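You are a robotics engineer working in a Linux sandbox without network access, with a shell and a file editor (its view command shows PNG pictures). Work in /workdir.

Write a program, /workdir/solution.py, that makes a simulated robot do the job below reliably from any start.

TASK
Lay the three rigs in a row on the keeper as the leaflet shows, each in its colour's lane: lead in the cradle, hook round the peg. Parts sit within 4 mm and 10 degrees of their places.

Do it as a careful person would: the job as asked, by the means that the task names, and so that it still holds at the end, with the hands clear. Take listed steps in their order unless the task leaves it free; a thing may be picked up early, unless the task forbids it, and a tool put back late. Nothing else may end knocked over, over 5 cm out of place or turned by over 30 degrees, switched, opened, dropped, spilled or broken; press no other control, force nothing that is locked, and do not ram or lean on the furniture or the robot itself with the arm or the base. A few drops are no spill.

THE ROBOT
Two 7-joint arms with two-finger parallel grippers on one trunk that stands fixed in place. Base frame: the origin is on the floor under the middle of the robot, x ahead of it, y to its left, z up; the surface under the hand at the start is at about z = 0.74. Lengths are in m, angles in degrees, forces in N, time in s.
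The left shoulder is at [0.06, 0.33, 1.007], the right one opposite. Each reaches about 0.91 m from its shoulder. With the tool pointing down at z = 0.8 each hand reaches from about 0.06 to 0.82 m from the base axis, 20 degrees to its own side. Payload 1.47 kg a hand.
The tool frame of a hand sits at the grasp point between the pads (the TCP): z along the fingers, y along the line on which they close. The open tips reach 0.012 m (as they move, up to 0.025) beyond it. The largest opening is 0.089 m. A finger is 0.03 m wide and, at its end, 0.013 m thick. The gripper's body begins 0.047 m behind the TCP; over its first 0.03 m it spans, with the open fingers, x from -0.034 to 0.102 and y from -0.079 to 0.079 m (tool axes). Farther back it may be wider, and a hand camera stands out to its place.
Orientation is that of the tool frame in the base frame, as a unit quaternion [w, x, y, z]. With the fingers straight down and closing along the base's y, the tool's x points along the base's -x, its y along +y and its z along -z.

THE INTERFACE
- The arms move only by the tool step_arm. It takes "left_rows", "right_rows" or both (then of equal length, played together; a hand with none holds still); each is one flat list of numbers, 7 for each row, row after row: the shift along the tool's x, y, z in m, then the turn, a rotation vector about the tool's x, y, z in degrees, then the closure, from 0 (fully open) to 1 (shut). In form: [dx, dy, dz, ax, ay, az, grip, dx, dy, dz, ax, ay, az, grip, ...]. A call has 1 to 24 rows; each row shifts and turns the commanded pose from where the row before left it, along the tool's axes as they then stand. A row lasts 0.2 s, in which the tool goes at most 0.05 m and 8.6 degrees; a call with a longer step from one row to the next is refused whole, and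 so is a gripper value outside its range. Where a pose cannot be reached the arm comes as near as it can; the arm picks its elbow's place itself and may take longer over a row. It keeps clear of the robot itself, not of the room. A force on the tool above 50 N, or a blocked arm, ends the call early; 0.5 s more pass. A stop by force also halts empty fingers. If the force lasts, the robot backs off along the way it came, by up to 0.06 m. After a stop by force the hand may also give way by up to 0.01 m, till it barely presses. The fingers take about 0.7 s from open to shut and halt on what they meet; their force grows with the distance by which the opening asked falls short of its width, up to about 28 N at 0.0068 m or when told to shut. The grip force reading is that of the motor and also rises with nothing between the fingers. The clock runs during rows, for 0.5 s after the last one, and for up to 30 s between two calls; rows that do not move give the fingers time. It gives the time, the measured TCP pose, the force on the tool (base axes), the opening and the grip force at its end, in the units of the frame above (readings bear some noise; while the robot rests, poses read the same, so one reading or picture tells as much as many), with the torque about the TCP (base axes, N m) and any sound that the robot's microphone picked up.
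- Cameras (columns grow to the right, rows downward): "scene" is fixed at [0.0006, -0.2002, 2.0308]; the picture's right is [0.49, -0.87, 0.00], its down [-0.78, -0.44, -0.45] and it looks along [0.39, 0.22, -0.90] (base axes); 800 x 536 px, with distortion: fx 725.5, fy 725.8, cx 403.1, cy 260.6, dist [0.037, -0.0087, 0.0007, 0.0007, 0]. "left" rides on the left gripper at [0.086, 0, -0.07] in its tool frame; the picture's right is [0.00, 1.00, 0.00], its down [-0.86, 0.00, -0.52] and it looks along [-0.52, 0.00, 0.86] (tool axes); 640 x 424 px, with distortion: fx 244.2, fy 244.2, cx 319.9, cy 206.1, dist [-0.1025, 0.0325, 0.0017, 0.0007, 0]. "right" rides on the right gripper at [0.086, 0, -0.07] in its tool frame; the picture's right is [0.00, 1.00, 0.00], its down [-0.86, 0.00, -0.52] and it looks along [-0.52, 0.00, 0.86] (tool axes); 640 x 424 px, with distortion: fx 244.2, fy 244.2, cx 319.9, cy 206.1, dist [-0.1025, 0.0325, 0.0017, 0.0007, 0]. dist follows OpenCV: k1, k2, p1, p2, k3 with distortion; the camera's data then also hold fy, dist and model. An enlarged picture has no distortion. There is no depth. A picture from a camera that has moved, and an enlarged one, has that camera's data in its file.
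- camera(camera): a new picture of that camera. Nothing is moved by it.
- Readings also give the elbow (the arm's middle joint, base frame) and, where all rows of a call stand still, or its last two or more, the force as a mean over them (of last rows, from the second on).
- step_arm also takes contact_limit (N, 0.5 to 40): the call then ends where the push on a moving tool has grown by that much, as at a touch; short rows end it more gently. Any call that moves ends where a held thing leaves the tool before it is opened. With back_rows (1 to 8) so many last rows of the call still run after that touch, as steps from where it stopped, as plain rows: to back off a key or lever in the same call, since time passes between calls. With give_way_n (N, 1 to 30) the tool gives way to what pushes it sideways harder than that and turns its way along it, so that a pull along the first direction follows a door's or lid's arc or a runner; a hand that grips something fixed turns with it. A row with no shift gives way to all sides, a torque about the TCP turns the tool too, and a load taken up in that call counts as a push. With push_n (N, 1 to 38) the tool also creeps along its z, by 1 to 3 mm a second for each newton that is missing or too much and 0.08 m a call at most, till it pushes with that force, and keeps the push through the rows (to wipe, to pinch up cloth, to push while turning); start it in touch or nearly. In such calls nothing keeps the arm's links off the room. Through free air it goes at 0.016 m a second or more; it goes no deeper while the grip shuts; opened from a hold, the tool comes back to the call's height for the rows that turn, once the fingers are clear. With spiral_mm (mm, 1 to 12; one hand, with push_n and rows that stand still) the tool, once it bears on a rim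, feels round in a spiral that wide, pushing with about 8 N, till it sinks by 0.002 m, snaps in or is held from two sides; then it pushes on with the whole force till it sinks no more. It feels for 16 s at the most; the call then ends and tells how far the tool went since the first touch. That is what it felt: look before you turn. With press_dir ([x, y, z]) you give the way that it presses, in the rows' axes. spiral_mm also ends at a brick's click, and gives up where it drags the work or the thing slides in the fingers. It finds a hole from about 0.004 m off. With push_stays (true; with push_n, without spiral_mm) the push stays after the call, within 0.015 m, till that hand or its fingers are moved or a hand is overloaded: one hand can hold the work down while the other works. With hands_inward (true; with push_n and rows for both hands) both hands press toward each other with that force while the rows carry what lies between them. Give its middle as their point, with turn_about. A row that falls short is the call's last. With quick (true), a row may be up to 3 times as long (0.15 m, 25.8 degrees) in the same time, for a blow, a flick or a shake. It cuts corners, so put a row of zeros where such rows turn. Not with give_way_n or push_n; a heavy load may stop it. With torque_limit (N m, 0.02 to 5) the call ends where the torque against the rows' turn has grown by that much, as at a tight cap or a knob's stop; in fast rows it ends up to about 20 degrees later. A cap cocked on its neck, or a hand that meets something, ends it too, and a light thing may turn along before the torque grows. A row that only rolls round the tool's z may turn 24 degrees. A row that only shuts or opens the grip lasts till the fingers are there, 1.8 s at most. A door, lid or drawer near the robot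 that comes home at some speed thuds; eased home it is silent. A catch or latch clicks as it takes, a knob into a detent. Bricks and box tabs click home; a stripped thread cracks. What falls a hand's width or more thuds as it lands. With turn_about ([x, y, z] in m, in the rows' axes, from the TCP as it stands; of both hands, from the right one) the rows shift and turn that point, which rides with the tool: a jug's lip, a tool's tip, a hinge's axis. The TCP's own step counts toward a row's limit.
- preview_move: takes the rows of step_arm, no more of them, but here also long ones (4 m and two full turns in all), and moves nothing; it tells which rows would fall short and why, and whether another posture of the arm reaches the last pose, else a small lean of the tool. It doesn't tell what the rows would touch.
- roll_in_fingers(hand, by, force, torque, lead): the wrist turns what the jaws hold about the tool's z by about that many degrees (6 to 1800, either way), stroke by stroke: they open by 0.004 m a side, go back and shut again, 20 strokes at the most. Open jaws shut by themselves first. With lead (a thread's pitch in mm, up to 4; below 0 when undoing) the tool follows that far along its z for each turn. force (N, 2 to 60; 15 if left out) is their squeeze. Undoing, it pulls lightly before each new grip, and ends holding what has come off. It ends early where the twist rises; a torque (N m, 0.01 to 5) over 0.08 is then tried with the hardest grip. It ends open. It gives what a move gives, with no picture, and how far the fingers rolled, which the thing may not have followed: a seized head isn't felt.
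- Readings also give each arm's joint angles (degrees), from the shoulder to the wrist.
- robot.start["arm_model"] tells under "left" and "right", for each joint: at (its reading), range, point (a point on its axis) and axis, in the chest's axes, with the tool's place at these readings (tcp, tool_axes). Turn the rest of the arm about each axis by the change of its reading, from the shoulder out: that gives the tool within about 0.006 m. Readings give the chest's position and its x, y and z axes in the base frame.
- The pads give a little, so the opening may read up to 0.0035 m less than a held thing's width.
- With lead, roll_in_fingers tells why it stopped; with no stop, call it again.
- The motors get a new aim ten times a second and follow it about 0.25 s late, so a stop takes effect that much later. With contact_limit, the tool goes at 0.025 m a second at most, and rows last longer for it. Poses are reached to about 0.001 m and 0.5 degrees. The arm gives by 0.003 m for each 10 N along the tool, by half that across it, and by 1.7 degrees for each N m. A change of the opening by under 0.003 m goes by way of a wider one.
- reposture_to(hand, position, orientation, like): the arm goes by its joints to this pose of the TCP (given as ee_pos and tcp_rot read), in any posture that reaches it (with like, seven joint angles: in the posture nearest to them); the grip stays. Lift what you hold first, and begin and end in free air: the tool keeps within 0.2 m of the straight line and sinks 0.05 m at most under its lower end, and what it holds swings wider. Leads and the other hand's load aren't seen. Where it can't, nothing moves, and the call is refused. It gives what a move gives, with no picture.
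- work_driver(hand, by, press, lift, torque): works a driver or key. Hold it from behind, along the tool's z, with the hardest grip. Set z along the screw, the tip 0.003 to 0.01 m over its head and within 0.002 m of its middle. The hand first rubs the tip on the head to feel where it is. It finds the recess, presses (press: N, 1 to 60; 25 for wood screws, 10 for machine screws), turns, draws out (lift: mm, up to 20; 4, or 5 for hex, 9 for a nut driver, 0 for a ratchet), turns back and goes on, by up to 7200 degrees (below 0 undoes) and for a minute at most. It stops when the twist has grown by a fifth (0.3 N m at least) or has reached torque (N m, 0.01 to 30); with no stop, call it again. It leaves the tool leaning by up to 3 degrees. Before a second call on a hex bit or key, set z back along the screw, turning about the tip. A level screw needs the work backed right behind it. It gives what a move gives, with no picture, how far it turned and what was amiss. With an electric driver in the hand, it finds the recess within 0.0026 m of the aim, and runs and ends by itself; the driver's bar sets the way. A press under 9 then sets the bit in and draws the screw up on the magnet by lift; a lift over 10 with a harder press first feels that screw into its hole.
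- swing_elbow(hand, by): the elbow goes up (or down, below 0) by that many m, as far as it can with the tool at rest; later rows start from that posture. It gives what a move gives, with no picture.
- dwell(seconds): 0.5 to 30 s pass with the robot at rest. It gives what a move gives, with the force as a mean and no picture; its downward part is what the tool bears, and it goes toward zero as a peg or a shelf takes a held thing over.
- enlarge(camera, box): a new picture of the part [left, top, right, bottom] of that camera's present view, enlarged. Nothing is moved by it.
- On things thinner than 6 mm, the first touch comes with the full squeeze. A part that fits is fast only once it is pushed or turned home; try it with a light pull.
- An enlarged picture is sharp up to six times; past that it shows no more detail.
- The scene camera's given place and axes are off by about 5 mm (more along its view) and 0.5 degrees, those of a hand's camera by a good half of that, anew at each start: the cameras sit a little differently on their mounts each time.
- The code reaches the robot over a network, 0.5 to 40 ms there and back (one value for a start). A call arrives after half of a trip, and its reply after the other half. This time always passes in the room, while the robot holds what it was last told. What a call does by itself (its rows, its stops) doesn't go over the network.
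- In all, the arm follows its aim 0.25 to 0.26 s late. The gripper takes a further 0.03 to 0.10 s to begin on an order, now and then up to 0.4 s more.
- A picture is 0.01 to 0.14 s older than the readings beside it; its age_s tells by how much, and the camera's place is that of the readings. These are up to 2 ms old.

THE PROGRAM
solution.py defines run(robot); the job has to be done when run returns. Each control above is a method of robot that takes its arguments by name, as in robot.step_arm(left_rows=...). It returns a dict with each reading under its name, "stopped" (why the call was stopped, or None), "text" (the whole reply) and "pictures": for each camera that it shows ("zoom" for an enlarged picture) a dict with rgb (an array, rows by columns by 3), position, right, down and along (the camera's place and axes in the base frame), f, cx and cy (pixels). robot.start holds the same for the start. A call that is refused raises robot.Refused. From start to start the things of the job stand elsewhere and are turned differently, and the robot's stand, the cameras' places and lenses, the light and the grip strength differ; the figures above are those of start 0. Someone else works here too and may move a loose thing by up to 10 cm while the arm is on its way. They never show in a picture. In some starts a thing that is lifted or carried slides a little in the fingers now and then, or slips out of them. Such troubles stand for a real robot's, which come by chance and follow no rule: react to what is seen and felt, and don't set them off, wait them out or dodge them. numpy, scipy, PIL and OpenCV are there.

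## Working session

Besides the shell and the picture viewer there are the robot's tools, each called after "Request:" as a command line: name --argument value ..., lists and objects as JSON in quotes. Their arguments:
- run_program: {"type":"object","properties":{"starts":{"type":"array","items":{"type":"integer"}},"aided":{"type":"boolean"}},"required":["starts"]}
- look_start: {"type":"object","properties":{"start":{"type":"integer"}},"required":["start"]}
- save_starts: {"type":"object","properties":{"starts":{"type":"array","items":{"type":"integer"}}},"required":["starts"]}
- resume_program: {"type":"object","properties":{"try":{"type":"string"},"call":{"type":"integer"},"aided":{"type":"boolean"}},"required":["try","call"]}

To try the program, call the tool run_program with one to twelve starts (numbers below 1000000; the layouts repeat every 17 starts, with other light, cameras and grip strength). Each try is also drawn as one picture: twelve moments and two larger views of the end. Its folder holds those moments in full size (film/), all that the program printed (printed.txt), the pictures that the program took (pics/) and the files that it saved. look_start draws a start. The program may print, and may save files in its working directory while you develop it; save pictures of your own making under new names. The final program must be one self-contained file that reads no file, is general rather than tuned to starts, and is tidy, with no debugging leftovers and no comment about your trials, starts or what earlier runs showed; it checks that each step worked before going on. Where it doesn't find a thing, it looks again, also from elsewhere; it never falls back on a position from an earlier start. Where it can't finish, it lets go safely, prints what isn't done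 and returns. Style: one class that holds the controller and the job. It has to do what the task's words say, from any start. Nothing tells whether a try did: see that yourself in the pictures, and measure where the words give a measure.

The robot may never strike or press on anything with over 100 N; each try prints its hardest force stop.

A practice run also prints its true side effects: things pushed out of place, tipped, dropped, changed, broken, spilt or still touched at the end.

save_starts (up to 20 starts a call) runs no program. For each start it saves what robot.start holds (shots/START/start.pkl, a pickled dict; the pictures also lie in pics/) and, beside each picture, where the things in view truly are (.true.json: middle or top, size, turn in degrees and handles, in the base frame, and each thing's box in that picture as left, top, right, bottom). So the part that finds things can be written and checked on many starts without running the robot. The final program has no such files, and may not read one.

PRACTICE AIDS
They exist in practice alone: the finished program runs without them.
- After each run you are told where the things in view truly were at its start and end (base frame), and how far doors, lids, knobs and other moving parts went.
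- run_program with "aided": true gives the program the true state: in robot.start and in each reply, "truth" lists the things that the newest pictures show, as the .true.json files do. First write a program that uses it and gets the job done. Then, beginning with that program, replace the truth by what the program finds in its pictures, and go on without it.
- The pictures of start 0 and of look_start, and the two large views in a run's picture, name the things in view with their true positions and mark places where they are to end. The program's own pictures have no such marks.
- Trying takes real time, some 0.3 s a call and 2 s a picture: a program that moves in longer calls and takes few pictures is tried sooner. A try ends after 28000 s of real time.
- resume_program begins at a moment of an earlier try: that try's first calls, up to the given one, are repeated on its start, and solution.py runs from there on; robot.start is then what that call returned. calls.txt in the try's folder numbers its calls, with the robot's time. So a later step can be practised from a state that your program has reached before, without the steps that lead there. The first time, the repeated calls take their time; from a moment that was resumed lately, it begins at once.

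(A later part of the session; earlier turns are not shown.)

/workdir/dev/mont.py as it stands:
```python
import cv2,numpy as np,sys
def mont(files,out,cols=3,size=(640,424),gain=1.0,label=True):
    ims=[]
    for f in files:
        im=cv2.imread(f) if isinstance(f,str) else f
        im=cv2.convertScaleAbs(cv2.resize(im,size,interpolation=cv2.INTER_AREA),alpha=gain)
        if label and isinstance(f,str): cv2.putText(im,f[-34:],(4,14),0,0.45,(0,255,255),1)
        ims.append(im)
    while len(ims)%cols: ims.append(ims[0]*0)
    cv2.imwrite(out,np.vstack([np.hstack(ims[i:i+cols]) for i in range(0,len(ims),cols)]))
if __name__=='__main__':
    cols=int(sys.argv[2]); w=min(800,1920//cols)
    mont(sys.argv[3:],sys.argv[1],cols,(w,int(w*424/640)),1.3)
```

```bash
cd /workdir && cat dev/p2_job.py
```

```text
# ---------------------------------------------------------------- the robot and the job

FLIP = np.diag([1.0, -1.0, -1.0])       # between a hand's frame and its tool frame
TIP = 0.025                             # finger tips beyond the TCP
CAMERA = np.array([0.086, 0, TIP + 0.07])  # in the hand's frame
FULL_OPENING = 0.089
ROW_TIME, MAX_ROWS = 0.2, 24
UP = np.array([0, 0, 1.0, 0, 0, 0])
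SIDE = {"left": -1, "right": 1}
REST = {"left": np.array([0.30, 0.52, 1.055, 0, 0, 0]), "right": np.array([0.42, -0.25, 1.05, 60, 0, 0])}
LONGEST_STRETCH = 0.638                 # from shoulder to wrist
ELBOW_HOUSING = 0.10                    # from the elbow joint, along its axis
ELBOW_ROOM = 0.05                       # how far outside the right shoulder that housing should stay

OTHER = {"hook": "lead", "lead": "hook"}
DIAMETER = {"hook": 0.014, "lead": 0.018}
RADIUS = {"hook": 0.007, "lead": 0.008}                 # height of a lying part's axis
WIDTH = {"hook": (0.010, 0.017), "lead": (0.013, 0.022)}  # openings that mean it is held
EYE = {"hook": np.array([-0.020, 0, 0]), "lead": np.array([0.025, 0, 0])}
HANG = {"hook": 0.252, "lead": 0.273}   # how far the rest of the rig hangs below the held part
TETHER = 0.200                          # greatest distance between the eyes that leaves the braid slack
SEAT = {"hook": np.array([0, 0.104, 0.007, 90, 0, 0]), "lead": np.array([0, -0.1205, 0.008, 90, 0, 0])}
POST_TOP = {"hook": 0.010, "lead": 0.012}
BEND = np.array([0.032, -0.012, 0])     # middle of the hook's bend
RESTING_ROLL = 14.0                     # a lying hook leans on its point
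MOST_STEPS = 24                         # for one rig


class RigJob:
    """Controls the arms and does the job."""

    def __init__(self, robot):
        self.robot = robot
        self.state = robot.start
        self.model = robot.start["arm_model"]
        self.chest = np.array(robot.start["chest position"])
        self.closure = {hand: 0.0 for hand in SIDE}
        self.mount = {}
        self.keeper = None
        self.views = []
        self.at = {colour: {} for colour in LANES}
        self.seated = {colour: set() for colour in LANES}

    # ------------------------------------------------------------ arm geometry

    def pose(self, hand):
        w, x, y, z = self.state[hand + "_tcp_rot"]
        rotation = Rotation.from_quat([x, y, z, w]).as_matrix() @ FLIP
        tips = np.array(self.state[hand + "_ee_pos"]) - TIP * rotation[:, 2]
        return pose_of(tips, rotation)

    def shoulder(self, hand):
        return self.chest + self.model[hand]["point"][0]

    def wrist(self, hand, pose):
        """The wrist's place as seen from the shoulder."""
        return place(pose, [0, 0, TIP + 0.247]) - self.shoulder(hand)

    def heading(self, hand, pose):
        x, y, _ = self.wrist(hand, pose)
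        return np.degrees(np.arctan2(y, x))

    def stretch(self, hand, pose):
        x, y, z = self.wrist(hand, pose)
        return np.hypot(np.hypot(x, y) - 0.076, z)

    def unwound(self, hand, pose, limit=166):
        """The pose with its yaw counted, and kept, within the range of the last joint."""
        heading = self.heading(hand, pose)
        return np.r_[pose[:3], heading + np.clip(wrap(pose[3] - heading), -limit, limit), pose[4:]]

    def leaned(self, hand, pose):
        """The pose with the hand leaning outward as far as the reach needs, and that lean."""
        heading = np.radians(self.heading(hand, pose))
        for lean in range(0, 41):
            turn = Rotation.from_rotvec(lean * np.array([np.sin(heading), -np.cos(heading), 0]), degrees=True)
            result = pose_of(pose[:3], turn.as_matrix() @ axes(pose))
            if self.stretch(hand, result) <= LONGEST_STRETCH:
                break
        return result, lean

    def posture(self, hand, pose, swivel):
        """Joint angles for a pose with the third joint at swivel, and the elbow housing's place."""
        model = self.model[hand]
        points, joint_axes = np.array(model["point"]) + self.chest, unit(np.array(model["axis"]))
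        tool = self.chest + model["tcp"] + np.r_[np.zeros((1, 3)), 0.1 * np.array(model["tool_axes"])]
        goal = place(pose, [0, 0, TIP] + np.r_[np.zeros((1, 3)), 0.1 * FLIP])

        def moved(marks, free, joints):
            change = np.insert(free, 2, swivel) - model["at"]
            turns = Rotation.from_rotvec(joint_axes * change[:, None], degrees=True).as_matrix()
            for joint in reversed(range(joints)):
                marks = points[joint] + (marks - points[joint]) @ turns[joint].T
            return marks

        heading = self.heading(hand, pose)
        guess = [SIDE[hand] * heading - swivel, 10, 110, 0, 60, SIDE[hand] * wrap(heading - pose[3])]
        free = least_squares(lambda free: (moved(tool, free, 7) - goal).ravel(), guess, x_scale=50, max_nfev=40).x
        return np.insert(free, 2, swivel), moved(points[3] - ELBOW_HOUSING * joint_axes[3], free, 3)

    def swivel(self, hand):
        return self.state[hand + "_joint angles"][2]

    def swivel_for(self, hand, poses):
        """The third joint's angle that keeps the right elbow off the wall beside it at these poses."""
        def drawback(swivel):
            outermost = min(self.posture(hand, pose, swivel)[1][1] for pose in poses)
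            return max(self.shoulder(hand)[1] - outermost, ELBOW_ROOM) + 0.0005 * abs(swivel)

        return min((0, 15, 30, -15, -30), key=drawback) if hand == "right" else 0

    # ------------------------------------------------------------ motion

    def travel(self, hand, target, swivel):
        """Go through free air by the joints, which also sets the elbow's lean."""
        target = self.unwound(hand, self.leaned(hand, target)[0])
        joints, _ = self.posture(hand, target, swivel)
        x, y, z, w = Rotation.from_matrix(axes(target) @ FLIP).as_quat().tolist()
        try:
            self.state = self.robot.reposture_to(hand=hand, position=place(target, [0, 0, TIP]).tolist(),
                                                 orientation=[w, x, y, z], like=joints.tolist())
        except self.robot.Refused:
            return self.glide(hand, target)
        return not self.state["stopped"]

    def turn_to(self, hand, yaw):
        """Turn the hand on the spot by its last joint alone."""
        pose = self.pose(hand)
        if abs(wrap(yaw - pose[3])) > 35:
            self.travel(hand, np.r_[pose[:3], yaw, pose[4:]], self.swivel(hand))

    def glide(self, hand, target, speed=0.2, ease=2, pivot=(0, 0, 0), **options):
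        """Move the hand's pivot point in a straight line; speed builds up twice over ease rows.

        Returns False if the move was stopped.
        """
        start, end = self.unwound(hand, self.pose(hand), 180), self.unwound(hand, target)
        start, end = (np.r_[place(pose, pivot), pose[3:]] for pose in (start, end))
        change = end - start
        steps = max(1, np.linalg.norm(change[:3]) / (speed * ROW_TIME), np.linalg.norm(change[3:]) / 7.5)
        legs = int(np.ceil(steps / (MAX_ROWS - 2 * ease + 1)))
        profile = np.ones(int(np.ceil(steps / legs)))
        profile = np.convolve(np.convolve(profile, np.ones(ease)), np.ones(ease))
        for leg in range(legs):
            path = start + change * (leg + np.cumsum(profile)[:, None] / profile.sum()) / legs
            path[:, :3] -= axes(path) @ pivot
            if not self.follow(hand, path, **options):
                return False
        return True

    def follow(self, hand, path, **options):
        rows, last = [], self.pose(hand)
        for pose in path:
            tool = axes(last) @ FLIP
            shift = (place(pose, [0, 0, TIP]) - place(last, [0, 0, TIP])) @ tool
            turn = Rotation.from_matrix(tool.T @ axes(pose) @ FLIP).as_rotvec(degrees=True)
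            rows += [*shift.tolist(), *turn.tolist(), self.closure[hand]]
            last = pose
        self.state = self.robot.step_arm(**{hand + "_rows": rows}, **options)
        return not self.state["stopped"]

    def wait(self, hand, rows=2):
        self.state = self.robot.step_arm(**{hand + "_rows": [0, 0, 0, 0, 0, 0, self.closure[hand]] * rows})

    def set_opening(self, hand, opening):
        self.closure[hand] = float(np.clip(1 - opening / FULL_OPENING, 0, 1))
        self.wait(hand, 1)

    def rise(self, hand, height, **options):
        target = self.pose(hand) + height * UP
        return self.glide(hand, self.leaned(hand, target)[0], **options)

    def approach(self, hand, target):
        """Go to a pose above the work without passing low over anything on the way."""
        target = self.leaned(hand, target)[0]
        start, end = self.unwound(hand, self.pose(hand), 180), self.unwound(hand, target)
        swivel = self.swivel_for(hand, [target, target + [0, -0.09, -0.05, 0, 0, 0]])
        if (np.linalg.norm(end[:2] - start[:2]) < 0.12 and abs(end[3] - start[3]) < 35
                and abs(swivel - self.swivel(hand)) < 20):
            if start[2] < end[2] - 0.02:
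                self.rise(hand, end[2] - start[2])
            return self.glide(hand, target)
        clear = PART_LEVEL + 0.13
        if start[2] < clear - 0.01:
            self.rise(hand, clear - start[2])
        if not self.travel(hand, np.r_[target[:2], max(target[2], clear), target[3:]], swivel):
            return False
        return target[2] >= clear or self.glide(hand, target)

    def lower(self, hand, target, speed=0.012):
        """Go gently to a pose, or until a touch; returns how far above it the hand stays."""
        self.glide(hand, target, speed=speed, ease=1, contact_limit=2.5)
        return self.pose(hand)[2] - target[2]

    def holds(self, hand, kind):
        narrowest, widest = WIDTH[kind]
        return self.closure[hand] == 1 and narrowest < self.state[hand + "_width"] < widest

    def use(self, hand):
        """Make room for this hand, and see that its camera is calibrated."""
        other = "left" if hand == "right" else "right"
        if np.linalg.norm(self.pose(other)[:3] - REST[other][:3]) > 0.02:
            self.approach(other, REST[other])
        if hand not in self.mount:
            self.calibrate(hand)

    # ------------------------------------------------------------ looking

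    def look(self, hand, point, half):
        """An enlarged view that reaches about half metres round a point."""
        self.wait(hand)
        lens = self.robot.start["pictures"][hand]
        rows, columns = lens["rgb"].shape[:2]
        x, y, z = local(self.pose(hand), point) - CAMERA
        ahead = max(-0.515 * x - 0.857 * z, 0.02)
        flat = np.array([-y, 0.515 * z - 0.857 * x]) / ahead
        flat *= 1 + lens["dist"][0] * min(flat @ flat, 1.5)
        size = np.clip(lens["f"] * half / ahead, rows / 12, rows / 2) * np.array([columns / rows, 1])
        middle = np.clip(flat * lens["f"] + [lens["cx"], lens["cy"]], size, [columns, rows] - size)
        box = np.r_[middle - size, middle + size].round().astype(int).tolist()
        picture = self.robot.enlarge(camera=hand, box=box)["pictures"]["zoom"]
        view = make_view(picture, self.mount.get(hand, np.zeros(6)))
        if self.keeper is not None:
            ignore_keeper(view, self.keeper)
        return view

    def look_down(self, hand, point, half, offset, yaw=90, pitch=-15):
        """A view of a point from a camera at this offset from it."""
        pose = np.array([0, 0, 0, yaw, pitch, 0], float)
        pose[:3] = point + offset - place(pose, CAMERA)
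        self.closure[hand] = 0.0
        self.approach(hand, pose)
        return self.look(hand, point, half)

    def find_keeper(self):
        for x, y in ((0.45, -0.28), (0.45, -0.10), (0.35, -0.28), (0.55, -0.20), (0.45, 0.10)):
            view = self.look_down("right", np.array([x, y, KEEPER_TOP]), 0.24, (0, 0.11, 0.44))
            self.keeper = spot_keeper(view)
            if self.keeper is not None:
                return
        raise RuntimeError("the keeper was not found")

    def calibrate(self, hand):
        """Find the error of a hand camera's mount, and the keeper's exact pose, from the stripes."""
        stations = {"right": (((0, 0.03, 0.34), 90, -26), ((0, 0.11, 0.21), 90, -3), ((0.05, 0, 0.30), 0, -21),
                              ((0, -0.11, 0.21), -90, -3), ((0, -0.02, 0.27), -90, -26)),
                    "left": (((-0.08, 0.22, 0.30), 110, 3), ((-0.04, 0.24, 0.36), 70, 0))}[hand]
        views = []
        for _ in range(2):
            views += [self.look_down(hand, self.keeper[:3], 0.10, *station) for station in stations]
            mount, keeper, misfit = fit_keeper(views, self.keeper, bool(self.mount))
            if misfit < 0.0008:
                self.mount[hand], self.keeper = mount, keeper
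                return
        raise RuntimeError("the keeper's stripes could not be measured")

    def survey(self, colour):
        """Search for the parts of a rig whose place is not known."""
        self.use("right")
        self.views = []
        spots = [(-0.06, 0.41), (0.06, 0.41), (0.06, 0.10), (-0.03, 0.10),
                 (-0.10, 0.55), (0.02, 0.55), (0.10, 0.28), (-0.04, 0.28)]
        for x, y in spots:
            self.views.append(self.look_down("right", place(self.keeper, [x, y, 0]), 0.25, (0, 0.02, 0.46)))
            found = match_parts(self.views, colour, self.at[colour])
            if len(found) == 2:
                break
        self.at[colour] = found

    def grip_yaw(self, hand, kind, pose, facing):
        """The hand's yaw for a part: camera at its front, or if free, toward the robot's side."""
        if facing:
            return pose[3]

        def drawback(yaw):
            return np.cos(np.radians(yaw)) + 2 * (abs(wrap(yaw - self.heading(hand, pose))) > 172)

        return min(pose[3], pose[3] + 180, key=drawback)

    def examine(self, hand, colour, kind, facing=False):
        """Measure a lying part from close by and stay above it; None if it is not there."""
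        pose = self.at[colour].pop(kind)
        for _ in range(2):
            yaw, views = self.grip_yaw(hand, kind, pose, facing), []
            for aside in (0.045 if np.sin(np.radians(yaw)) > 0 else -0.045, 0):
                hover = compose(np.r_[pose[:3], yaw, 0, 0], np.array([-0.025, aside, 0.06, 0, 0, 0]))
                self.approach(hand, hover)
                views.append(self.look(hand, place(pose, BEND / 3 * (kind == "hook")), 0.055))
            # A part that moves between the views fits the last one only.
            fits = (find_part(some, colour, kind, pose[:3]) for some in (views, views[1:]))
            for fit in filter(None, fits):
                if fit.misfit < 0.0007 and fit.wire > 0.55 and abs(fit.pose[4]) < 35:
                    self.at[colour][kind] = fit.pose
                    return fit.pose
                pose = np.r_[fit.pose[:2], pose[2], fit.pose[3:]]
        return None

    def in_hand(self, hand, colour, kind, held):
        """Where the held part now sits in the hand's frame."""
< truncated lines 302-315 >
...hand)
        self.follow(hand, [pose - 0.0025 * UP])
        self.wait(hand, 3)
        force, torque = (np.array(self.state[hand + key]) @ axes(pose) for key in ("_contact_force", "_ft_torque"))
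        self.follow(hand, [pose])
        return (torque[0] - TIP * force[1]) / max(force[2], 3.0)

    def pick(self, hand, kind, pose, facing, bite, roll, attempt):
        """Pinch a part with the tips bite below its axis, or as deep as they get.

        Later attempts open less and grip elsewhere along the part, to get past its neighbours.
        Returns the part's pose in the hand, or None, and the side on which a finger met something.
        """
        gap, shift = ((0.014, 0), (0.008, -0.006), (0.008, 0.005))[attempt % 3]
        yaw = self.grip_yaw(hand, kind, pose, facing)
        along = np.sign(np.cos(np.radians(yaw - pose[3])))
        grip = np.r_[place(pose, [shift, 0, 0]), yaw, along * np.clip(pose[4], -12, 12) / 2, roll]
        grip = compose(self.leaned(hand, grip)[0], -bite * UP)
        self.closure[hand] = 1 - (DIAMETER[kind] + gap) / FULL_OPENING
        self.turn_to(hand, yaw)
        reached, side = -np.inf, 0
        if self.glide(hand, compose(grip, 0.02 * UP), speed=0.12):
            reached = bite - self.lower(hand, grip)
        if reached > -0.005:
            if reached < 0.001:
                side = np.sign(self.feel(hand))
            if reached < bite - 0.001:
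                self.follow(hand, [self.pose(hand) + 0.0006 * UP])
            self.set_opening(hand, 0)
            self.wait(hand)
        if not self.holds(hand, kind):
            self.release(hand, kind)
            return None, 0
        held = relative(self.pose(hand), pose)
        return np.r_[held[0], 0, held[2], 0 if along > 0 else 180, held[4:]], side

    def release(self, hand, kind):
        self.set_opening(hand, DIAMETER[kind] + 0.007)
        self.wait(hand, 1)
        self.glide(hand, compose(self.pose(hand), 0.045 * UP), speed=0.08)
        self.closure[hand] = 0.0

    def nudge(self, hand, kind, held, side):
        """Move a part that is held by its top away from what is beside it; returns its new pose."""
        start = self.pose(hand)
        self.follow(hand, [start + 0.003 * UP])
        aside = place(np.r_[start[:4], 0, 0], [0, -0.022 * side, 0.003])
        self.glide(hand, np.r_[aside, start[3:]], speed=0.025, ease=1, contact_limit=5)
        self.lower(hand, self.pose(hand) - 0.008 * UP)
        pose = compose(self.pose(hand), held)
        self.release(hand, kind)
        return pose

    def roll_over(self, hand, pose):
        """Turn a hook's other side up by rolling its bead under the finger tips; returns its pose."""
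        way = unit(axes(pose)[:, 1] * [1, 1, 0])
        yaw = min(pose[3] + 90, pose[3] - 90, key=lambda yaw: abs(wrap(yaw - self.heading(hand, pose))))
        start = np.r_[place(pose, [-0.002, 0, 0]) - 0.007 * way + [0, 0, RADIUS["hook"]], yaw, 0, 0]
        self.closure[hand] = 1.0
        self.turn_to(hand, yaw)
        self.glide(hand, start + 0.014 * UP, speed=0.1)
        if self.lower(hand, start - 0.004 * UP) < 0.008:
            self.glide(hand, self.pose(hand) + np.r_[0.031 * way, 0, 0, 0], speed=0.015, ease=1, push_n=3)
        self.rise(hand, 0.045, speed=0.08)
        self.closure[hand] = 0.0
        return np.r_[pose[:3] + 0.02 * way, pose[3], 0, 180 - pose[5]]

    def put_down(self, hand, kind, held, spot):
        """Lay the held part at a level pose; a hook is tilted toward its resting roll."""
        turn = np.clip(wrap(spot[5] - held[5]), -30, 30) if kind == "hook" else 0
        along = np.cos(np.radians(held[3]))
        target = np.r_[spot[:3], spot[3] - held[3], along * np.clip(-held[4], -15, 15), along * turn]
        target = compose(self.leaned(hand, target)[0], np.r_[-held[:3], 0, 0, 0])
        fingers = place(target, [[x, y, 0] for x in (-0.015, 0.015) for y in (-0.026, 0.026)])
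        part = place(compose(target, held), np.vstack([BODY[kind]] + [WIRE] * (kind == "hook")))
        lowest = min(fingers[:, 2].min(), part[:, 2].min())
        target[2] += spot[2] - RADIUS[kind] - lowest
        self.glide(hand, target + 0.018 * UP, speed=0.1)
        if self.holds(hand, kind):
            self.lower(hand, target - 0.012 * UP)
            self.rise(hand, 0.001)
        laid = self.holds(hand, kind)
        pose = compose(self.pose(hand), held)
        self.release(hand, kind)
        return pose if laid else None

    def carry(self, hand, colour, kind, held, landing, bow, spot):
        """Lift a rig by the held part, land and topple the hanging one, then lay the held one at spot.

        The braid is paid out by way of the point bow. Moves with the rig hanging are eased over
        one period of its swing, so that it does not swing.
        """
        eye, yaw = place(held, EYE[kind]), spot[3] - held[3]
        start = place(self.pose(hand), eye)
        below = self.at[colour].get(OTHER[kind], start)[:3].copy()
        out = below[:2] - self.shoulder(hand)[:2]
        below[:2] -= unit(out) * max(np.linalg.norm(out) - 0.64, 0)
        high = KEEPER_TOP + HANG[kind] + 0.05
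        touch = landing + [0, 0, HANG[kind]]
        way = unit((spot[:3] - landing) * [1, 1, 0])
        lift = [(start + [0, 0, 0.04], 0.05, 2), (below + [0, 0, 0.185], 0.12, 2)]
        route = [(np.r_[below[:2], high], 0.05, 5),
                 (np.r_[landing[0], below[1], high], 0.2, 5),
                 (np.r_[landing[:2], high], 0.2, 5),
                 (touch, 0.06, 2),
                 (touch + 0.12 * way - [0, 0, 0.026], 0.06, 2),
                 (bow, 0.1, 2),
                 (spot[:3] + [0, 0, 0.04], 0.1, 2)]

        def hand_pose(point, yaw):
            return compose(self.leaned(hand, np.r_[point, yaw, 0, 0])[0], np.r_[-eye, 0, 0, 0])

        def go(legs, yaw):
            return all(self.holds(hand, kind) and self.glide(hand, hand_pose(point, yaw), speed, ease, eye)
                       for point, speed, ease in legs)

        self.at[colour], self.seated[colour] = {}, set()
        ahead = [hand_pose(point, yaw) for point in (route[2][0] + [0, 0.15, 0], route[2][0], spot[:3])]
        if not (go(lift, self.pose(hand)[3])
                and self.travel(hand, hand_pose(lift[-1][0], yaw), self.swivel_for(hand, ahead))
                and go(route, yaw)):
            self.abandon(hand, kind)
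            return False
        pose = self.put_down(hand, kind, held, spot)
        if pose is None:
            return False
        heading = np.degrees(np.arctan2(way[1], way[0])) + 180 * (kind == "lead")
        self.at[colour] = {kind: pose, OTHER[kind]: np.r_[landing + 0.035 * way + [0, 0, 0.007], heading, 0, 0]}
        return True

    def abandon(self, hand, kind):
        """Set down whatever the hand still holds, right below it."""
        if self.holds(hand, kind):
            pose = self.pose(hand)
            self.glide(hand, np.r_[pose[:2], min(pose[2], PART_LEVEL + 0.04), pose[3:]], speed=0.08)
            self.lower(hand, np.r_[pose[:2], PART_LEVEL - 0.015, pose[3:]], speed=0.02)
        self.release(hand, kind)

    # ------------------------------------------------------------ the job

    def seat_of(self, colour, kind):
        return compose(self.keeper, SEAT[kind] + [LANES[colour], 0, 0, 0, 0, 0])

    def stage_of(self, colour, kind, flipped):
        """Where a rig waits beside its stripe: the landing, the braid's bow and the held part."""
        x = LANES[colour] + 0.024
        if kind == "lead":
            landing, bow, spot = [x, 0.07, 0], [x + 0.075, -0.03, 0.10], [x, -0.05, RADIUS[kind], 90, 0, 0]
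        else:
            landing, bow, spot = [x, -0.075, 0], [x + 0.075, 0.02, 0.10], [x, 0.035, RADIUS[kind], 118, 0, 0]
            spot[5] = 180 - RESTING_ROLL if flipped else RESTING_ROLL
        return place(self.keeper, landing), place(self.keeper, bow), compose(self.keeper, np.array(spot))

    def hand_for(self, pose):
        """The right hand if it reaches, else the one that has to lean less."""
        leans = {hand: self.leaned(hand, np.r_[pose[:3], 0, 0, 0])[1] for hand in ("right", "left")}
        return "right" if leans["right"] <= 4 else min(leans, key=leans.get)

    def free_layout(self, hand, colour):
        """The clearest place that both hands reach for laying a rig out straight."""
        clutter = clutter_map(self.views[:2], self.keeper)
        best, least = None, np.inf
        for x in np.arange(-0.08, 0.081, 0.02):
            for y in np.arange(0.23, 0.55, 0.02):
                for way in COMPASS[::4]:
                    ends = np.array([[x, y], [x, y] - 0.19 * way])
                    spot, landing = place(self.keeper, np.c_[ends, [-0.003, -0.003]])
                    far = max(np.linalg.norm((point - self.shoulder(each))[:2]) for point in (spot, landing)
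                              for each in {hand, "right"})
                    if abs(ends[1, 0]) > 0.10 or ends[1, 1] < 0.21:
                        continue
                    cost = clutter(ends) + 20 * max(far - 0.64, 0)
                    if cost < least:
                        best, least = (landing, spot), cost
        landing, spot = best
        return landing, (landing + spot) / 2 + [0, 0, 0.15], spot + [0, 0, RADIUS["hook"]]

    def fetch(self, colour, kind, attempt):
        """Bring a rig by one part to its lane, or with the left hand to within the right one's reach."""
        hand = self.hand_for(self.at[colour][kind])
        self.use(hand)
        pose = self.examine(hand, colour, kind)
        if pose is None:
            return False
        held, side = self.pick(hand, kind, pose, False, 0.004, 0, attempt)
        if held is None:
            return False
        if side:
            self.at[colour][kind] = self.nudge(hand, kind, held, side)
            return False
        flipped = abs(wrap(held[5] - RESTING_ROLL)) > 105
        if hand == "right":
            landing, bow, spot = self.stage_of(colour, kind, flipped)
        else:
            landing, bow, spot = self.free_layout(hand, colour)
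            spot = np.r_[spot, self.heading(hand, np.r_[spot, 0, 0, 0]) + 90 + held[3], 0,
                         180 - RESTING_ROLL if flipped else RESTING_ROLL]
        return self.carry(hand, colour, kind, held, landing, bow, spot)

    def seat(self, colour, kind, attempt):
        """Take a part that lies near its lane and set it into its place."""
        self.use("right")
        pose = self.examine("right", colour, kind, facing=True)
        if pose is None:
            return False
        if kind == "hook" and abs(wrap(pose[5])) > 60:
            self.at[colour][kind] = self.roll_over("right", pose)
            return False
        seat = self.seat_of(colour, kind)
        bite, roll = (0.002, 7) if kind == "hook" else (0.003, 0)
        held, _ = self.pick("right", kind, pose, True, bite, roll, attempt)
        if held is None:
            return False
        del self.at[colour][kind]

        def hand_pose():
            """With the tips on the posts; a hook's bend dips over the peg."""
            hand = np.r_[seat[:3], seat[3] - held[3], 0, 0]
            point, goal = np.zeros(3), seat[:3]
            if kind == "hook":
                hand[4:] = np.clip(6 - held[4], -5, 12), np.clip(2 - held[5], -8, 8)
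                point, goal = BEND, place(seat, BEND)
            hand[:2] += (goal - place(compose(hand, held), point))[:2]
            hand[2] = self.keeper[2] + POST_TOP[kind]
            return hand

        self.rise("right", 0.03, speed=0.06)
        self.turn_to("right", seat[3])
        self.glide("right", hand_pose() + 0.025 * UP, speed=0.1)
        self.glide("right", hand_pose() + 0.014 * UP, speed=0.05)
        if self.holds("right", kind):
            held = self.in_hand("right", colour, kind, held)
            self.glide("right", hand_pose() + 0.014 * UP, speed=0.05)
            self.lower("right", hand_pose() - 0.001 * UP, speed=0.008)
        laid = self.holds("right", kind)
        self.release("right", kind)
        return laid and self.check(colour, kind)

    def check(self, colour, kind):
        """Measure whether a part sits in its place."""
        seat = self.seat_of(colour, kind)
        self.seated[colour].discard(kind)
        views = []
        for aside in (-0.03, 0.03):
            self.approach("right", compose(seat, np.array([-0.03 * (kind == "hook"), aside, 0.06, 0, 0, 0])))
            views.append(self.look("right", place(seat, BEND / 2 * (kind == "hook")), 0.045))
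        fit = find_part(views, colour, kind, seat[:3])
        if fit is None:
            self.at[colour].pop(kind, None)
            return False
        self.at[colour][kind] = fit.pose
        off = relative(seat, fit.pose)
        if np.linalg.norm(off[:3]) < 0.0035 and np.linalg.norm(off[3:6 if kind == "hook" else 5]) < 8:
            self.seated[colour].add(kind)
        return kind in self.seated[colour]

    def lay(self, colour):
        """Take the next step that a rig needs, until its lead and then its hook are seated."""
        cradle = place(self.seat_of(colour, "lead"), EYE["lead"])
        failures = 0
        for _ in range(MOST_STEPS):
            if len(self.seated[colour]) == 2:
                break
            if len(self.at[colour]) < 2:
                self.survey(colour)
            at = self.at[colour]
            due = "hook" if "lead" in self.seated[colour] else "lead"
            ready = len(at) == 2 and np.linalg.norm(place(at["hook"], EYE["hook"]) - cradle) < TETHER
            if ready and failures < (4 if due == "hook" else 2):
                worked = self.seat(colour, due, failures)
            elif at:
                handle = "hook" if failures % 7 < 4 else "lead"
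                worked = self.fetch(colour, handle if handle in at else OTHER[handle], failures)
            elif failures > 2:
                break
            else:
                worked = False
            failures = 0 if worked else failures + 1

    def work(self):
        self.approach("left", REST["left"])
        self.find_keeper()
        self.calibrate("right")
        for _ in range(3):
            for colour in LANES:
                self.lay(colour)
            if all([self.check(colour, kind) for colour in LANES for kind in ("lead", "hook")]):
                break

    def run(self):
        try:
            self.work()
        except (RuntimeError, self.robot.Refused) as error:
            print(f"Stopped: {error}")
        for hand, kind in product(SIDE, BODY):
            if self.holds(hand, kind):
                self.abandon(hand, kind)
        for hand in SIDE:
            self.approach(hand, REST[hand])
        for colour in LANES:
            for kind in ("lead", "hook"):
                if kind not in self.seated[colour]:
                    print(f"Not done: the {colour} {kind} is not in its place.")


def run(robot):
    RigJob(robot).run()
```

```bash
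cd /workdir && cat dev/p3_debug.py dev/p4_red.py dev/mk.sh dev/lg.sh dev/v.py dev/ed.py dev/t4.py dev/t5.py
```

```text
# ================= development only =================
import functools, pickle, time as _time, traceback
np.set_printoptions(precision=4, suppress=True, linewidth=200)
CAP = 620
_log = open("log.txt", "w"); _job = None; _depth = [0]; _truth = {}; _n = [0]
def _p(*a): print(f"{_job.state['clock']:6.1f}", " " * _depth[0], *a, file=_log, flush=True)
def _f(x):
    if isinstance(x, np.ndarray) and x.shape == (6,): return "[%.4f %.4f %.4f %.1f %.1f %.1f]" % tuple(x)
    if isinstance(x, SimpleNamespace) and hasattr(x, "misfit"): return f"{_f(x.pose)} m{x.misfit*1000:.2f} w{x.wire:.2f}" + (f" e{x.eye:.2f}" if hasattr(x, "eye") else "")
    if isinstance(x, tuple): return " ".join(_f(y) for y in x)
    if isinstance(x, (str, float, int, bool, type(None))): return str(x)
    if isinstance(x, np.ndarray) and x.size == 2: return str(x)
    return "."
def _tr(colour, kind):
    t = _truth.get(colour + (" beaded hook" if kind == "hook" else " lead weight"))
    if not t: return ""
    a = np.radians(t["yaw"]); c = np.array(t["centre"])
    if kind == "hook": c = c + 0.0122 * np.array([np.cos(a), np.sin(a), 0]) - 0.0092 * np.array([-np.sin(a), np.cos(a), 0]) * np.cos(np.radians(t["tilt"]))
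    return f"TRUE {c.round(4)} {wrap(t['yaw'] + 180):.0f} t{t['tilt']}"
def _wrap(name):
    fn = getattr(RigJob, name)
    def w(self, *a, **k):
        _p(name, *[_f(x) for x in a]); _depth[0] += 1
        try: r = fn(self, *a, **k)
        finally: _depth[0] -= 1
        _p(" ->", _f(r) if name != "survey" else {k: _f(v) for k, v in self.at[a[0]].items()}); return r
    setattr(RigJob, name, w)
for _m in "feel calibrate survey examine in_hand pick put_down carry fetch seat check nudge roll_over abandon".split():
    if hasattr(RigJob, _m): _wrap(_m)
_look = RigJob.look
def _look2(self, hand, point, half):
    if self.state['clock'] > CAP: raise TimeoutError
    v = _look(self, hand, point, half); _n[0] += 1; v.n = _n[0]
    t = _rep[0].get("truth") or []; t = t["things"] if isinstance(t, dict) else t
    _truth.update({x["name"]: x for x in t})
    pickle.dump((_rep[0]["pictures"]["zoom"], self.mount.get(hand), self.keeper, t, self.pose(hand)), open(f"v{v.n:03d}.pkl", "wb"))
    return v
RigJob.look = _look2
_fit = fit_part
def fit_part(views, colour, kind, pose, spread):
    r = _fit(views, colour, kind, pose, spread)
    if depth(views[0], pose[:3]) < 0.3:
        _p("fit", [v.n for v in views], colour, kind, _f(r), _tr(colour, kind))
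        for v in views:
            im = v.rgb[..., ::-1].copy()
            cv2.polylines(im, [cv2.convexHull(np.clip(project(v, place(r.pose, BODY[kind])), -5000, 5000).round().astype(np.int32))], True, (255, 0, 255), 1)
            for u in np.clip(project(v, place(r.pose, WIRE)), -5000, 5000) if kind == "hook" else []: cv2.circle(im, tuple(int(x) for x in u.round()), 2, (0, 255, 0), -1)
            cv2.imwrite(f"v{v.n:03d}.jpg", im)
    return r
_fk = fit_keeper
def fit_keeper(views, keeper, known):
    r = _fk(views, keeper, known); _p("keeper", _f(r[1]), (r[0][:3] * 1000).round(1), np.degrees(r[0][3:]).round(2), f"{r[2]*1000:.2f}", _truth.get("rig keeper", {}).get("centre")); return r
for _m in ("follow", "travel"):
    def _mk(fn, name):
        def w(self, hand, path, *a, **k):
            r = fn(self, hand, path, *a, **k); end = np.atleast_2d(path)[-1]; d = self.pose(hand) - end
            q = self.state[hand + "_joint angles"]
            if self.state["stopped"] or (name == "follow" and np.linalg.norm(d[:3]) > 0.003) or abs(q[2]) > 50 or (hand == "right" and self.state["right_elbow"][1] < -0.345):
                _p(name, hand, str(self.state["stopped"]).split(": ")[-1][:22], _f(self.pose(hand)), "off", (d[:3] * 1000).round(1), "F", self.state[hand + "_contact_force"], "w", self.state[hand + "_width"], "J3", q[2], "el", self.state[hand + "_elbow"][1])
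            return r
        return w
    setattr(RigJob, _m, _mk(getattr(RigJob, _m), _m))
_rep = [None]
class _Spy:
    def __init__(s, r): s._r = r
    def __getattr__(s, n): return getattr(s._r, n)
    def enlarge(s, **k): _rep[0] = s._r.enlarge(**k); return _rep[0]
def run(robot):
    global _job
    _job = RigJob(_Spy(robot))
    try: TEST(_job) if "TEST" in globals() else _job.run()
    except Exception: _p(traceback.format_exc()); print("EXCEPTION")
    print("t", _job.state["clock"], "pics", _n[0])
CAP = 400
def TEST(j):
    j.approach("left", REST["left"]); j.find_keeper(); j.calibrate("right")
    j.lay("red")
#!/bin/sh
cd /workdir; cat dev/p1_vision.py dev/p2_job.py $* > solution.py; python3 -m py_compile solution.py
#!/bin/sh
# usage: lg.sh run start from to
awk -v a=${3:-0} -v b=${4:-99999} '$1+0>=a && $1+0<=b' /workdir/runs/$1_start$2/log.txt | grep -v -E '^ *[0-9.]+ +(feel|examine|in_hand|put_down|survey|check|calibrate) |-> (True|None)$' | sed -E 's/ +/ /g; s/0\.([0-9]{4})/.\1/g; s/the force on the tool/touch/; s/follow right/fol/' | cut -c1-${W:-150}
import sys,os,pickle,cv2; sys.path.insert(0,'/workdir/dev')
from mont import mont
import glob
ims=[]
for a in sys.argv[1:]:
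    if '_' in a or '/' in a: d=a if '/' in a else glob.glob('/workdir/runs/'+a.replace('_','_start'))[0]; tag=a; continue
    f=f'{d}/v{int(a):03d}'
    im=cv2.imread(f+'.jpg') if os.path.exists(f+'.jpg') else pickle.load(open(f+'.pkl','rb'))[0]['rgb'][...,::-1].copy()
    cv2.putText(im,f'{tag} {a}',(6,24),0,0.8,(0,255,255),2); ims.append(im)
cols=2 if len(ims)<=4 else 3 if len(ims)<=6 else 4
w={2:640,3:520,4:440}[cols]
mont(ims,'/tmp/m.png',cols,(w,w*424//640),1.25)
import re
class Ed:
    def __init__(s,f='/workdir/dev/p2_job.py'): s.f=f; s.s=open(f).read()
    def sub(s,name,new):
        m=re.search(r'    def '+name+r'\(self.*?(?=\n    def |\n    # -----|\n\ndef )',s.s,re.S) or re.search(r'^def '+name+r'\(.*?(?=\n\n\n|\Z)',s.s,re.S|re.M)
        assert m,name
        s.s=s.s[:m.start()]+new.strip('\n')+('\n' if m.group().startswith('    ') else '')+s.s[m.end():]; s.save()
    def rep(s,a,b):
        assert s.s.count(a)==1,(s.s.count(a),a); s.s=s.s.replace(a,b); s.save()
    def save(s): open(s.f,'w').write(s.s)
import sys,pickle,time; sys.path.insert(0,'/workdir/dev')
from p1_vision import *
np.set_printoptions(precision=4,suppress=True,linewidth=170)
def lv(run,n):
    import glob
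    p,m,k,t,h=pickle.load(open(glob.glob('/workdir/runs/'+run.replace('_','_start'))[0]+f'/v{n:03d}.pkl','rb'))
    v=make_view(p,np.zeros(6) if m is None else m); v.n=n; v.truth=t; v.hand=h; v.keeper=k
    if k is not None: ignore_keeper(v,k)
    return v
if __name__=='__main__':
    V=[lv('010_5',7),lv('010_5',8)]
    for c in LANES:
        t=time.process_time(); r=match_parts(V,c); print(r,time.process_time()-t)
    print(V[0].f, V[0].ridges.maps.shape)
import sys,pickle; sys.path.insert(0,'/tmp')
from lib import *
np.set_printoptions(precision=3,suppress=True,linewidth=170)
class R: start=pickle.load(open('/workdir/shots/4/start.pkl','rb'))
j=RigJob(R)
m=j.model['right']; P=np.array(m['point'])+j.chest; A=unit(np.array(m['axis']))
def fk(q):
    pts=P.copy(); ax=A.copy(); tcp=j.chest+m['tcp']; tool=np.array(m['tool_axes']).T
    for i in range(7):
        T=Rotation.from_rotvec(ax[i]*(q[i]-m['at'][i]),degrees=True).as_matrix(); o=pts[i].copy()
        pts[i+1:]=o+(pts[i+1:]-o)@T.T; ax[i+1:]=ax[i+1:]@T.T; tcp=o+T@(tcp-o); tool=T@tool
    return pts,ax,tcp,tool
def ik(pose,j3):
    pose=np.array(pose,float); pos,rot=place(pose,[0,0,TIP]),axes(pose)@FLIP; h=j.heading('right',pose)
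    def e(f):
        _,_,t,T=fk(np.insert(f,2,j3)); return np.r_[10*(t-pos),(T-rot).ravel()]
    return np.insert(least_squares(e,[h,10,110,0,60,h-pose[3]],x_scale=50).x,2,j3)
if __name__=='__main__':
  for p,j3 in [([0.3550,-0.2816,0.9313,-4.5,-20.2,1],3),([0.3482,-0.2716,0.9206,-26.7,-13.7,1.5],2.6),([0.3138,-0.1639,1.0489,119.9,0,0],4.3),([0.3127,-0.1725,1.0427,120,0,0],6.6),([0.3113,-0.2078,1.0136,120,0,0],6.6),([0.3247,-0.3371,0.7859,27,0,0],-15.1),([0.3073,-0.3646,0.7790,58,1,0],-18.3),([0.2995,-0.3863,0.7775,84,1,0],-26.1),([0.3160,-0.3929,0.8193,88,0,0],-20.4),
     ([0.3123,-0.1071,1.0472,121,0,0],3.2),([0.3095,-0.1305,1.0367,121,0,0],6.3),([0.3093,-0.1592,1.0221,121,0,0],7)]:
    q=ik(p,j3); pts,ax,_,_=fk(q); print(p[:4],q.round(0),'j3pt',pts[2],'elbow',pts[3],'ax4',ax[3],'wrist',pts[4])
```

View /workdir/start0/pics/000_scene.png

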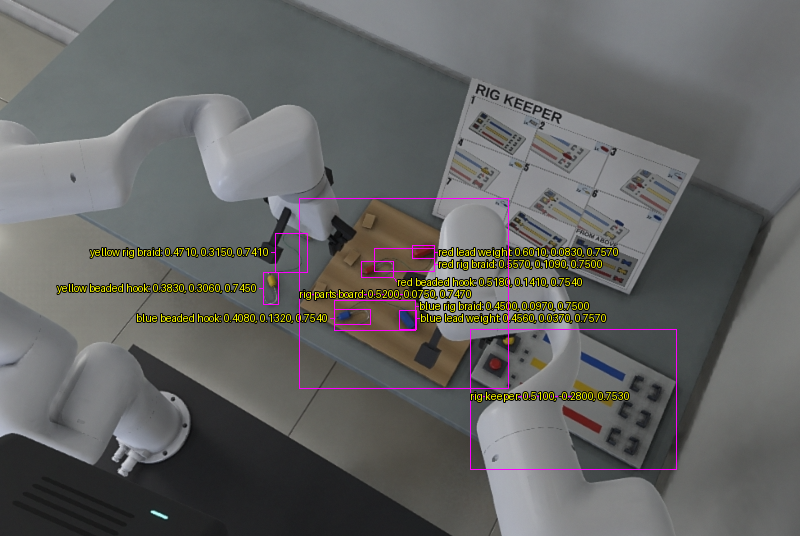

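```bash
cd /workdir && sed -n 298,320p dev/p2_job.py; W=170 dev/lg.sh 012 7 60 400
```

```text
        return None

    def in_hand(self, hand, colour, kind, held):
        """Where the held part now sits in the hand's frame."""
        pose = compose(self.pose(hand), held)
        view = self.look(hand, place(pose, BEND / 2 * (kind == "hook")), 0.036)
        for loose in (1, 3):
            fit = fit_part([view], colour, kind, pose, np.array([0.003, 0.003, 0.001, 5, 5, 8]) * loose)
            if fit.misfit < 0.0008 and fit.wire > 0.45:
                return relative(self.pose(hand), fit.pose)
            pose = fit.pose
        return held

    # ------------------------------------------------------------ handling

    def feel(self, hand):
        """Press a little on what a finger stands on; returns its offset along the hand's y."""
        pose = self.pose(hand)
        self.follow(hand, [pose - 0.0025 * UP])
        self.wait(hand, 3)
        force, torque = (np.array(self.state[hand + key]) @ axes(pose) for key in ("_contact_force", "_ft_torque"))
        self.follow(hand, [pose])
        return (torque[0] - TIP * force[1]) / max(force[2], 3.0)
 78.6 fol touch [.4718 -.2441 .7653 117.6 0.4 -0.4] off [-0.1 0.3 22.8] F [-1.0, -0.6, 0.5] w .0138 J3 1.2 el -.3134
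 82.8 -> [.4721 -.2445 .7704 117.5 -0.1 14.2]
 82.8 seat red lead 0
 88.1 travel right None [.4708 -.3441 .8840 89.5 -0.1 -0.2] off [-0.4 0. 0. ] F [-0.3, 0.1, 0.1] w .0886 J3 -27.4 el -.3483
 91.8 fol None [.4714 -.3441 .8847 90.0 0.2 0.3] off [0.5 0.1 0.7] F [-0.1, 0.0, -0.2] w .0886 J3 -26.4 el -.3496
 97.9 travel right None [.4713 -.3440 .8840 89.6 0.2 -0.1] off [0.2 0.1 0. ] F [-0.7, -0.2, -0.1] w .0886 J3 -28.0 el -.3492
 100.1 -> False
 101.5 fol None [.4703 -.3439 .8834 89.7 -0.2 0.1] off [-0.8 0.2 -0.6] F [-0.9, -0.3, -0.2] w .0886 J3 -27.3 el -.3492
 114.2 -> {'hook': '[.4721 -.2445 .7704 117.5 -0.1 14.2]', 'lead': '[.4807 -.2770 .7583 101.1 -7.5 -9.6]'}
 114.2 seat red lead 1
 123.0 fit [19, 20] red lead [.4823 -.2780 .7579 102.6 1.2 2.0] m0.15 w1.00 TRUE [ 0.481 -0.275 0.76 ] 103 t120
 123.0 -> [.4823 -.2780 .7579 102.6 1.2 2.0]
 123.0 pick right lead [.4823 -.2780 .7579 102.6 1.2 2.0] True 0.003 0 1
 128.5 -> [.0064 .0000 .0026 0.0 0.6 1.8] 0
 134.5 fit [21] red lead [.4471 -.3989 .7800 89.6 -2.5 2.7] m0.36 w1.00 TRUE [ 0.447 -0.396 0.782] 90 t119
 134.5 -> [.0065 .0003 .0026 0.2 -2.6 2.8]
 144.8 fol None [.4767 -.3996 .8850 89.9 -0.2 0.0] off [-0.4 -0.7 1. ] F [0.0, -0.3, 0.0] w .0888 J3 -31.6 el -.3475
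 148.4 fit [22, 23] red lead [.4461 -.3977 .7616 270.1 1.6 -12.5] m0.16 w1.00 TRUE [ 0.447 -0.397 0.761] 90 t133
 148.4 seat red hook 0
 156.5 fit [24, 25] red hook [.4649 -.2937 .7574 42.7 -1.2 13.6] m0.18 w1.00 TRUE [ 0.466 -.2935 0.757 ] 42 t14
 156.5 -> [.4649 -.2937 .7574 42.7 -1.2 13.6]
 156.5 pick right hook [.4649 -.2937 .7574 42.7 -1.2 13.6] True 0.002 7 0
 165.4 -> [.0002 .0000 .0021 0.0 -0.5 6.6] 0
 170.5 fol None [.4469 -.1781 .7849 89.7 6.7 -4.5] off [-1.4 -2.9 -1.7] F [-0.2, -6.1, -1.2] w .0141 J3 -11.0 el -.2953
 172.5 fit [26] red hook [.4478 -.1752 .7780 88.0 8.5 2.1] m1.77 w0.95 TRUE [ .4477 -0.175 0.778 ] 89 t7
 172.5 fit [26] red hook [.4478 -.1754 .7778 87.9 9.1 1.4] m1.77 w0.95 TRUE [ .4477 -0.175 0.778 ] 89 t7
 172.5 -> [.0002 .0000 .0021 0.0 -0.5 6.6]
 175.8 fol touch [.4489 -.1748 .7698 89.9 6.4 -4.6] off [0.6 0.4 9.2] F [-0.1, -5.2, 1.5] w .0141 J3 -10.8 el -0.285
 179.7 fol None [.4457 -.1663 .8141 90.0 6.2 -4.8] off [ 0.3 4.4 -0.2] F [-0.7, 0.6, 0.9] w 0.021 J3 -9.7 el -.3019
 186.8 fit [27, 28] red hook [.4488 -.1905 .7579 73.7 -0.1 -0.8] m0.27 w0.85 TRUE [ .4496 -0.191 0.759 ] 73 t0
 186.8 -> False
 186.8 -> False
 186.8 seat red hook 1
 192.3 fit [29, 30] red hook [.4484 -.1906 .7582 72.9 0.8 -1.0] m0.19 w0.77 TRUE [ .4496 -0.191 0.759 ] 73 t0
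 192.3 -> [.4484 -.1906 .7582 72.9 0.8 -1.0]
 192.3 pick right hook [.4484 -.1906 .7582 72.9 0.8 -1.0] True 0.002 7 1
 198.8 -> [.0059 .0000 .0020 0.0 0.5 -8.1] 0
 203.8 fit [31] red hook [.4475 -.1750 .7772 87.9 4.6 1.5] m0.61 w0.86 TRUE [ .4479 -.1752 0.778 ] 90 t6
 203.8 -> [.0065 .0005 .0017 -1.9 -1.0 -6.4]
 207.0 fol touch [.4491 -.1821 .7703 91.6 7.3 8.0] off [ 0.7 -0.8 9.7] F [0.1, -4.5, 0.8] w .0137 J3 -8.8 el -.2755
 210.9 fol None [.4543 -.1725 .8146 91.5 6.5 7.6] off [-0.9 4.8 0.3] F [-0.4, -0.3, -0.1] w .0204 J3 -8.2 el -.2849
 217.9 fit [32, 33] red hook [.4481 -.1920 .7588 92.3 7.5 -34.3] m0.27 w0.66 TRUE [ 0.449 -.1918 0.761 ] 94 t15
 217.9 -> False
 217.9 -> False
 217.9 seat red hook 2
 223.0 fit [34, 35] red hook [.4479 -.1919 .7596 93.2 2.3 -13.0] m0.22 w0.86 TRUE [ 0.449 -.1918 0.761 ] 94 t15
 223.0 -> [.4479 -.1919 .7596 93.2 2.3 -13.0]
 223.0 pick right hook [.4479 -.1919 .7596 93.2 2.3 -13.0] True 0.002 7 2
 227.9 fol touch [.4485 -.1869 .7614 93.1 0.9 6.8] off [ 1.1 -0. 3.9] F [1.3, 0.3, 0.3] w .0225 J3 -7.8 el -.2842
 230.4 -> -.014118396612766712
 236.4 fol None [.4522 -.1862 .8044 92.7 0.9 6.9] off [-3.1 -0.9 -4.3] F [0.0, 0.3, -0.6] w 0.021 J3 -7.9 el -.2935
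 236.4 -> None 0
 236.4 -> False
 236.4 seat red hook 3
 241.0 fit [36, 37] red hook [.4474 -.1906 .7593 44.4 2.4 -178.0] m0.75 w0.69 TRUE [ .4512 -.1925 0.759 ] 92 t0
 241.0 fit [37] red hook [.4489 -.1864 .7760 89.3 32.9 -16.4] m0.32 w1.00 TRUE [ .4512 -.1925 0.759 ] 92 t0
 241.0 -> [.4489 -.1864 .7760 89.3 32.9 -16.4]
 241.0 pick right hook [.4489 -.1864 .7760 89.3 32.9 -16.4] True 0.002 7 3
 251.2 -> None 0
 251.2 -> False
 251.2 fetch red lead 4
 255.2 fol the arm was blocked; t [.4041 -.4172 .8703 91.5 0.4 -0.4] off [ 2.9 5.7 48.7] F [-0.4, 0.3, 0.8] w .0888 J3 -0.4 el -.3208
 257.1 fol the arm was blocked (f [.4089 -.4163 .8683 91.6 0.4 -0.4] off [-37.3 6.5 46.7] F [-0.1, -0.8, 0.3] w .0888 J3 -0.3 el -.3224
 258.0 fit [38, 39] red lead [.4436 -.3895 .7604 266.6 -0.8 -1.7] m0.14 w1.00 TRUE [ 0.444 -0.388 0.76 ] 87 t120
 258.0 -> [.4436 -.3895 .7604 86.6 0.8 1.7]
 258.0 pick right lead [.4436 -.3895 .7604 86.6 0.8 1.7] False 0.004 0 4
 262.4 travel right touch [.4155 -.4026 .8684 -84.3 -5.6 -4.2] off [ 6.6 13.8 0.2] F [0.6, -0.1, 0.1] w .0888 J3 6.8 el -0.323
 264.4 fol None [.4465 -.3920 .7779 -93.6 -0.2 0.9] off [3.2 3.3 1.5] F [-0.6, 5.0, 2.2] w .0257 J3 5.3 el -.3416
 265.4 fol touch [.4457 -.3914 .7757 -93.6 0.0 0.6] off [ 2.4 4.1 19.3] F [-1.1, 4.2, 0.8] w .0257 J3 5.3 el -.3458
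 268.4 fol None [.4436 -.3901 .8174 -93.4 0.6 -0.1] off [-0.8 1. -3.7] F [0.7, 8.9, -5.3] w .0257 J3 5.3 el -.3345
 268.4 -> None 0
 268.4 -> False
 268.4 fetch red lead 5
 269.8 fol None [.4026 -.3650 .8250 -93.6 0.2 0.6] off [ 2.4 -3.2 4.6] F [-0.3, 1.2, -0.3] w .0887 J3 7.0 el -.3172
 275.5 fit [40, 41] red lead [.4433 -.3890 .7588 85.6 3.5 3.0] m0.32 w1.00 TRUE [ 0.444 -0.388 0.76 ] 87 t120
 275.5 -> [.4433 -.3890 .7588 85.6 3.5 3.0]
 275.5 pick right lead [.4433 -.3890 .7588 85.6 3.5 3.0] False 0.004 0 5
 279.3 fol touch [.4445 -.3830 .7635 -94.1 -1.6 -0.1] off [0.8 1.1 9. ] F [0.0, -0.4, 0.6] w .0256 J3 -13.8 el -.3364
 282.2 -> None 0
 282.2 -> False
 282.2 fetch red lead 6
 286.9 fit [42, 43] red lead [.4432 -.3890 .7590 265.9 -3.1 -2.6] m0.31 w1.00 TRUE [ 0.444 -0.388 0.76 ] 87 t120
 286.9 -> [.4432 -.3890 .7590 85.9 3.1 2.6]
 286.9 pick right lead [.4432 -.3890 .7590 85.9 3.1 2.6] False 0.004 0 6
 295.7 -> None 0
 295.7 -> False
 295.7 fetch red hook 7
 306.0 fit [44, 45] red hook [.4549 -.2067 .7768 118.5 13.6 13.2] minf w0.44 TRUE [ .4654 -.2028 0.757 ] 82 t13
 306.0 fit [45] red hook [.4540 -.2194 .8219 27.2 46.0 211.9] m1.15 w0.63 TRUE [ .4654 -.2028 0.757 ] 82 t13
 317.7 fit [46, 47] red hook [.4554 -.2034 .7704 116.6 12.0 15.4] m0.75 w0.50 TRUE [ .4654 -.2028 0.757 ] 82 t13
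 317.7 fit [47] red hook [.4411 -.2145 .8066 133.3 25.0 -49.6] m1.29 w0.34 TRUE [ .4654 -.2028 0.757 ] 82 t13
 317.7 -> False
 333.6 -> {'lead': '[.4432 -.3890 .7590 85.9 3.1 2.6]', 'hook': '[.4633 -.2017 .7585 81.5 1.1 5.9]'}
 333.6 fetch red hook 8
 346.5 fit [52, 53] red hook [.4555 -.2063 .7733 32.4 15.2 -167.9] minf w0.32 TRUE [ .4654 -.2028 0.757 ] 82 t13
 346.5 fit [53] red hook [.4566 -.2233 .8125 31.0 46.0 -138.6] m1.17 w0.62 TRUE [ .4654 -.2028 0.757 ] 82 t13
 355.5 fit [54, 55] red hook [.4491 -.2049 .7777 121.8 35.6 -26.6] minf w0.53 TRUE [ .4654 -.2028 0.757 ] 82 t13
 355.5 fit [55] red hook [.4417 -.2155 .8050 110.4 26.8 13.3] m1.72 w0.57 TRUE [ .4654 -.2028 0.757 ] 82 t13
 355.5 -> False
 371.7 -> {'lead': '[.4432 -.3890 .7590 85.9 3.1 2.6]', 'hook': '[.4636 -.2022 .7585 82.1 -1.4 6.7]'}
 371.7 fetch red hook 9
 384.4 fit [60, 61] red hook [.4558 -.2063 .7730 32.8 15.2 -167.5] minf w0.27 TRUE [ .4654 -.2028 0.757 ] 82 t13
 384.4 fit [61] red hook [.4573 -.2230 .8121 31.5 45.6 -139.0] m1.16 w0.62 TRUE [ .4654 -.2028 0.757 ] 82 t13
 393.6 fit [62, 63] red hook [.4498 -.2050 .7772 131.0 26.5 127.5] minf w0.28 TRUE [ .4654 -.2028 0.757 ] 82 t13
 393.6 fit [63] red hook [.4395 -.2178 .8111 307.5 33.0 101.8] m2.40 w0.61 TRUE [ .4654 -.2028 0.757 ] 82 t13
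 393.6 -> False
```

```bash
cd /workdir && python3 dev/v.py 012_7 21 22 23 24 25 26 27 28; ls runs/012_start7 runs/012_start7/film | head -40
```

```text
runs/012_start7:
calls.txt
film
film.png
log.txt
pics
printed.txt
solution.py
v001.pkl
v002.pkl
v003.pkl
v004.pkl
v005.pkl
v006.pkl
v007.pkl
v008.pkl
v009.jpg
v009.pkl
v010.jpg
v010.pkl
v011.pkl
v012.pkl
v013.pkl
v014.pkl
v015.pkl
v016.pkl
v017.pkl
v018.pkl
v019.jpg
v019.pkl
v020.jpg
v020.pkl
v021.jpg
v021.pkl
v022.jpg
v022.pkl
v023.jpg
v023.pkl
v024.jpg
v024.pkl
```

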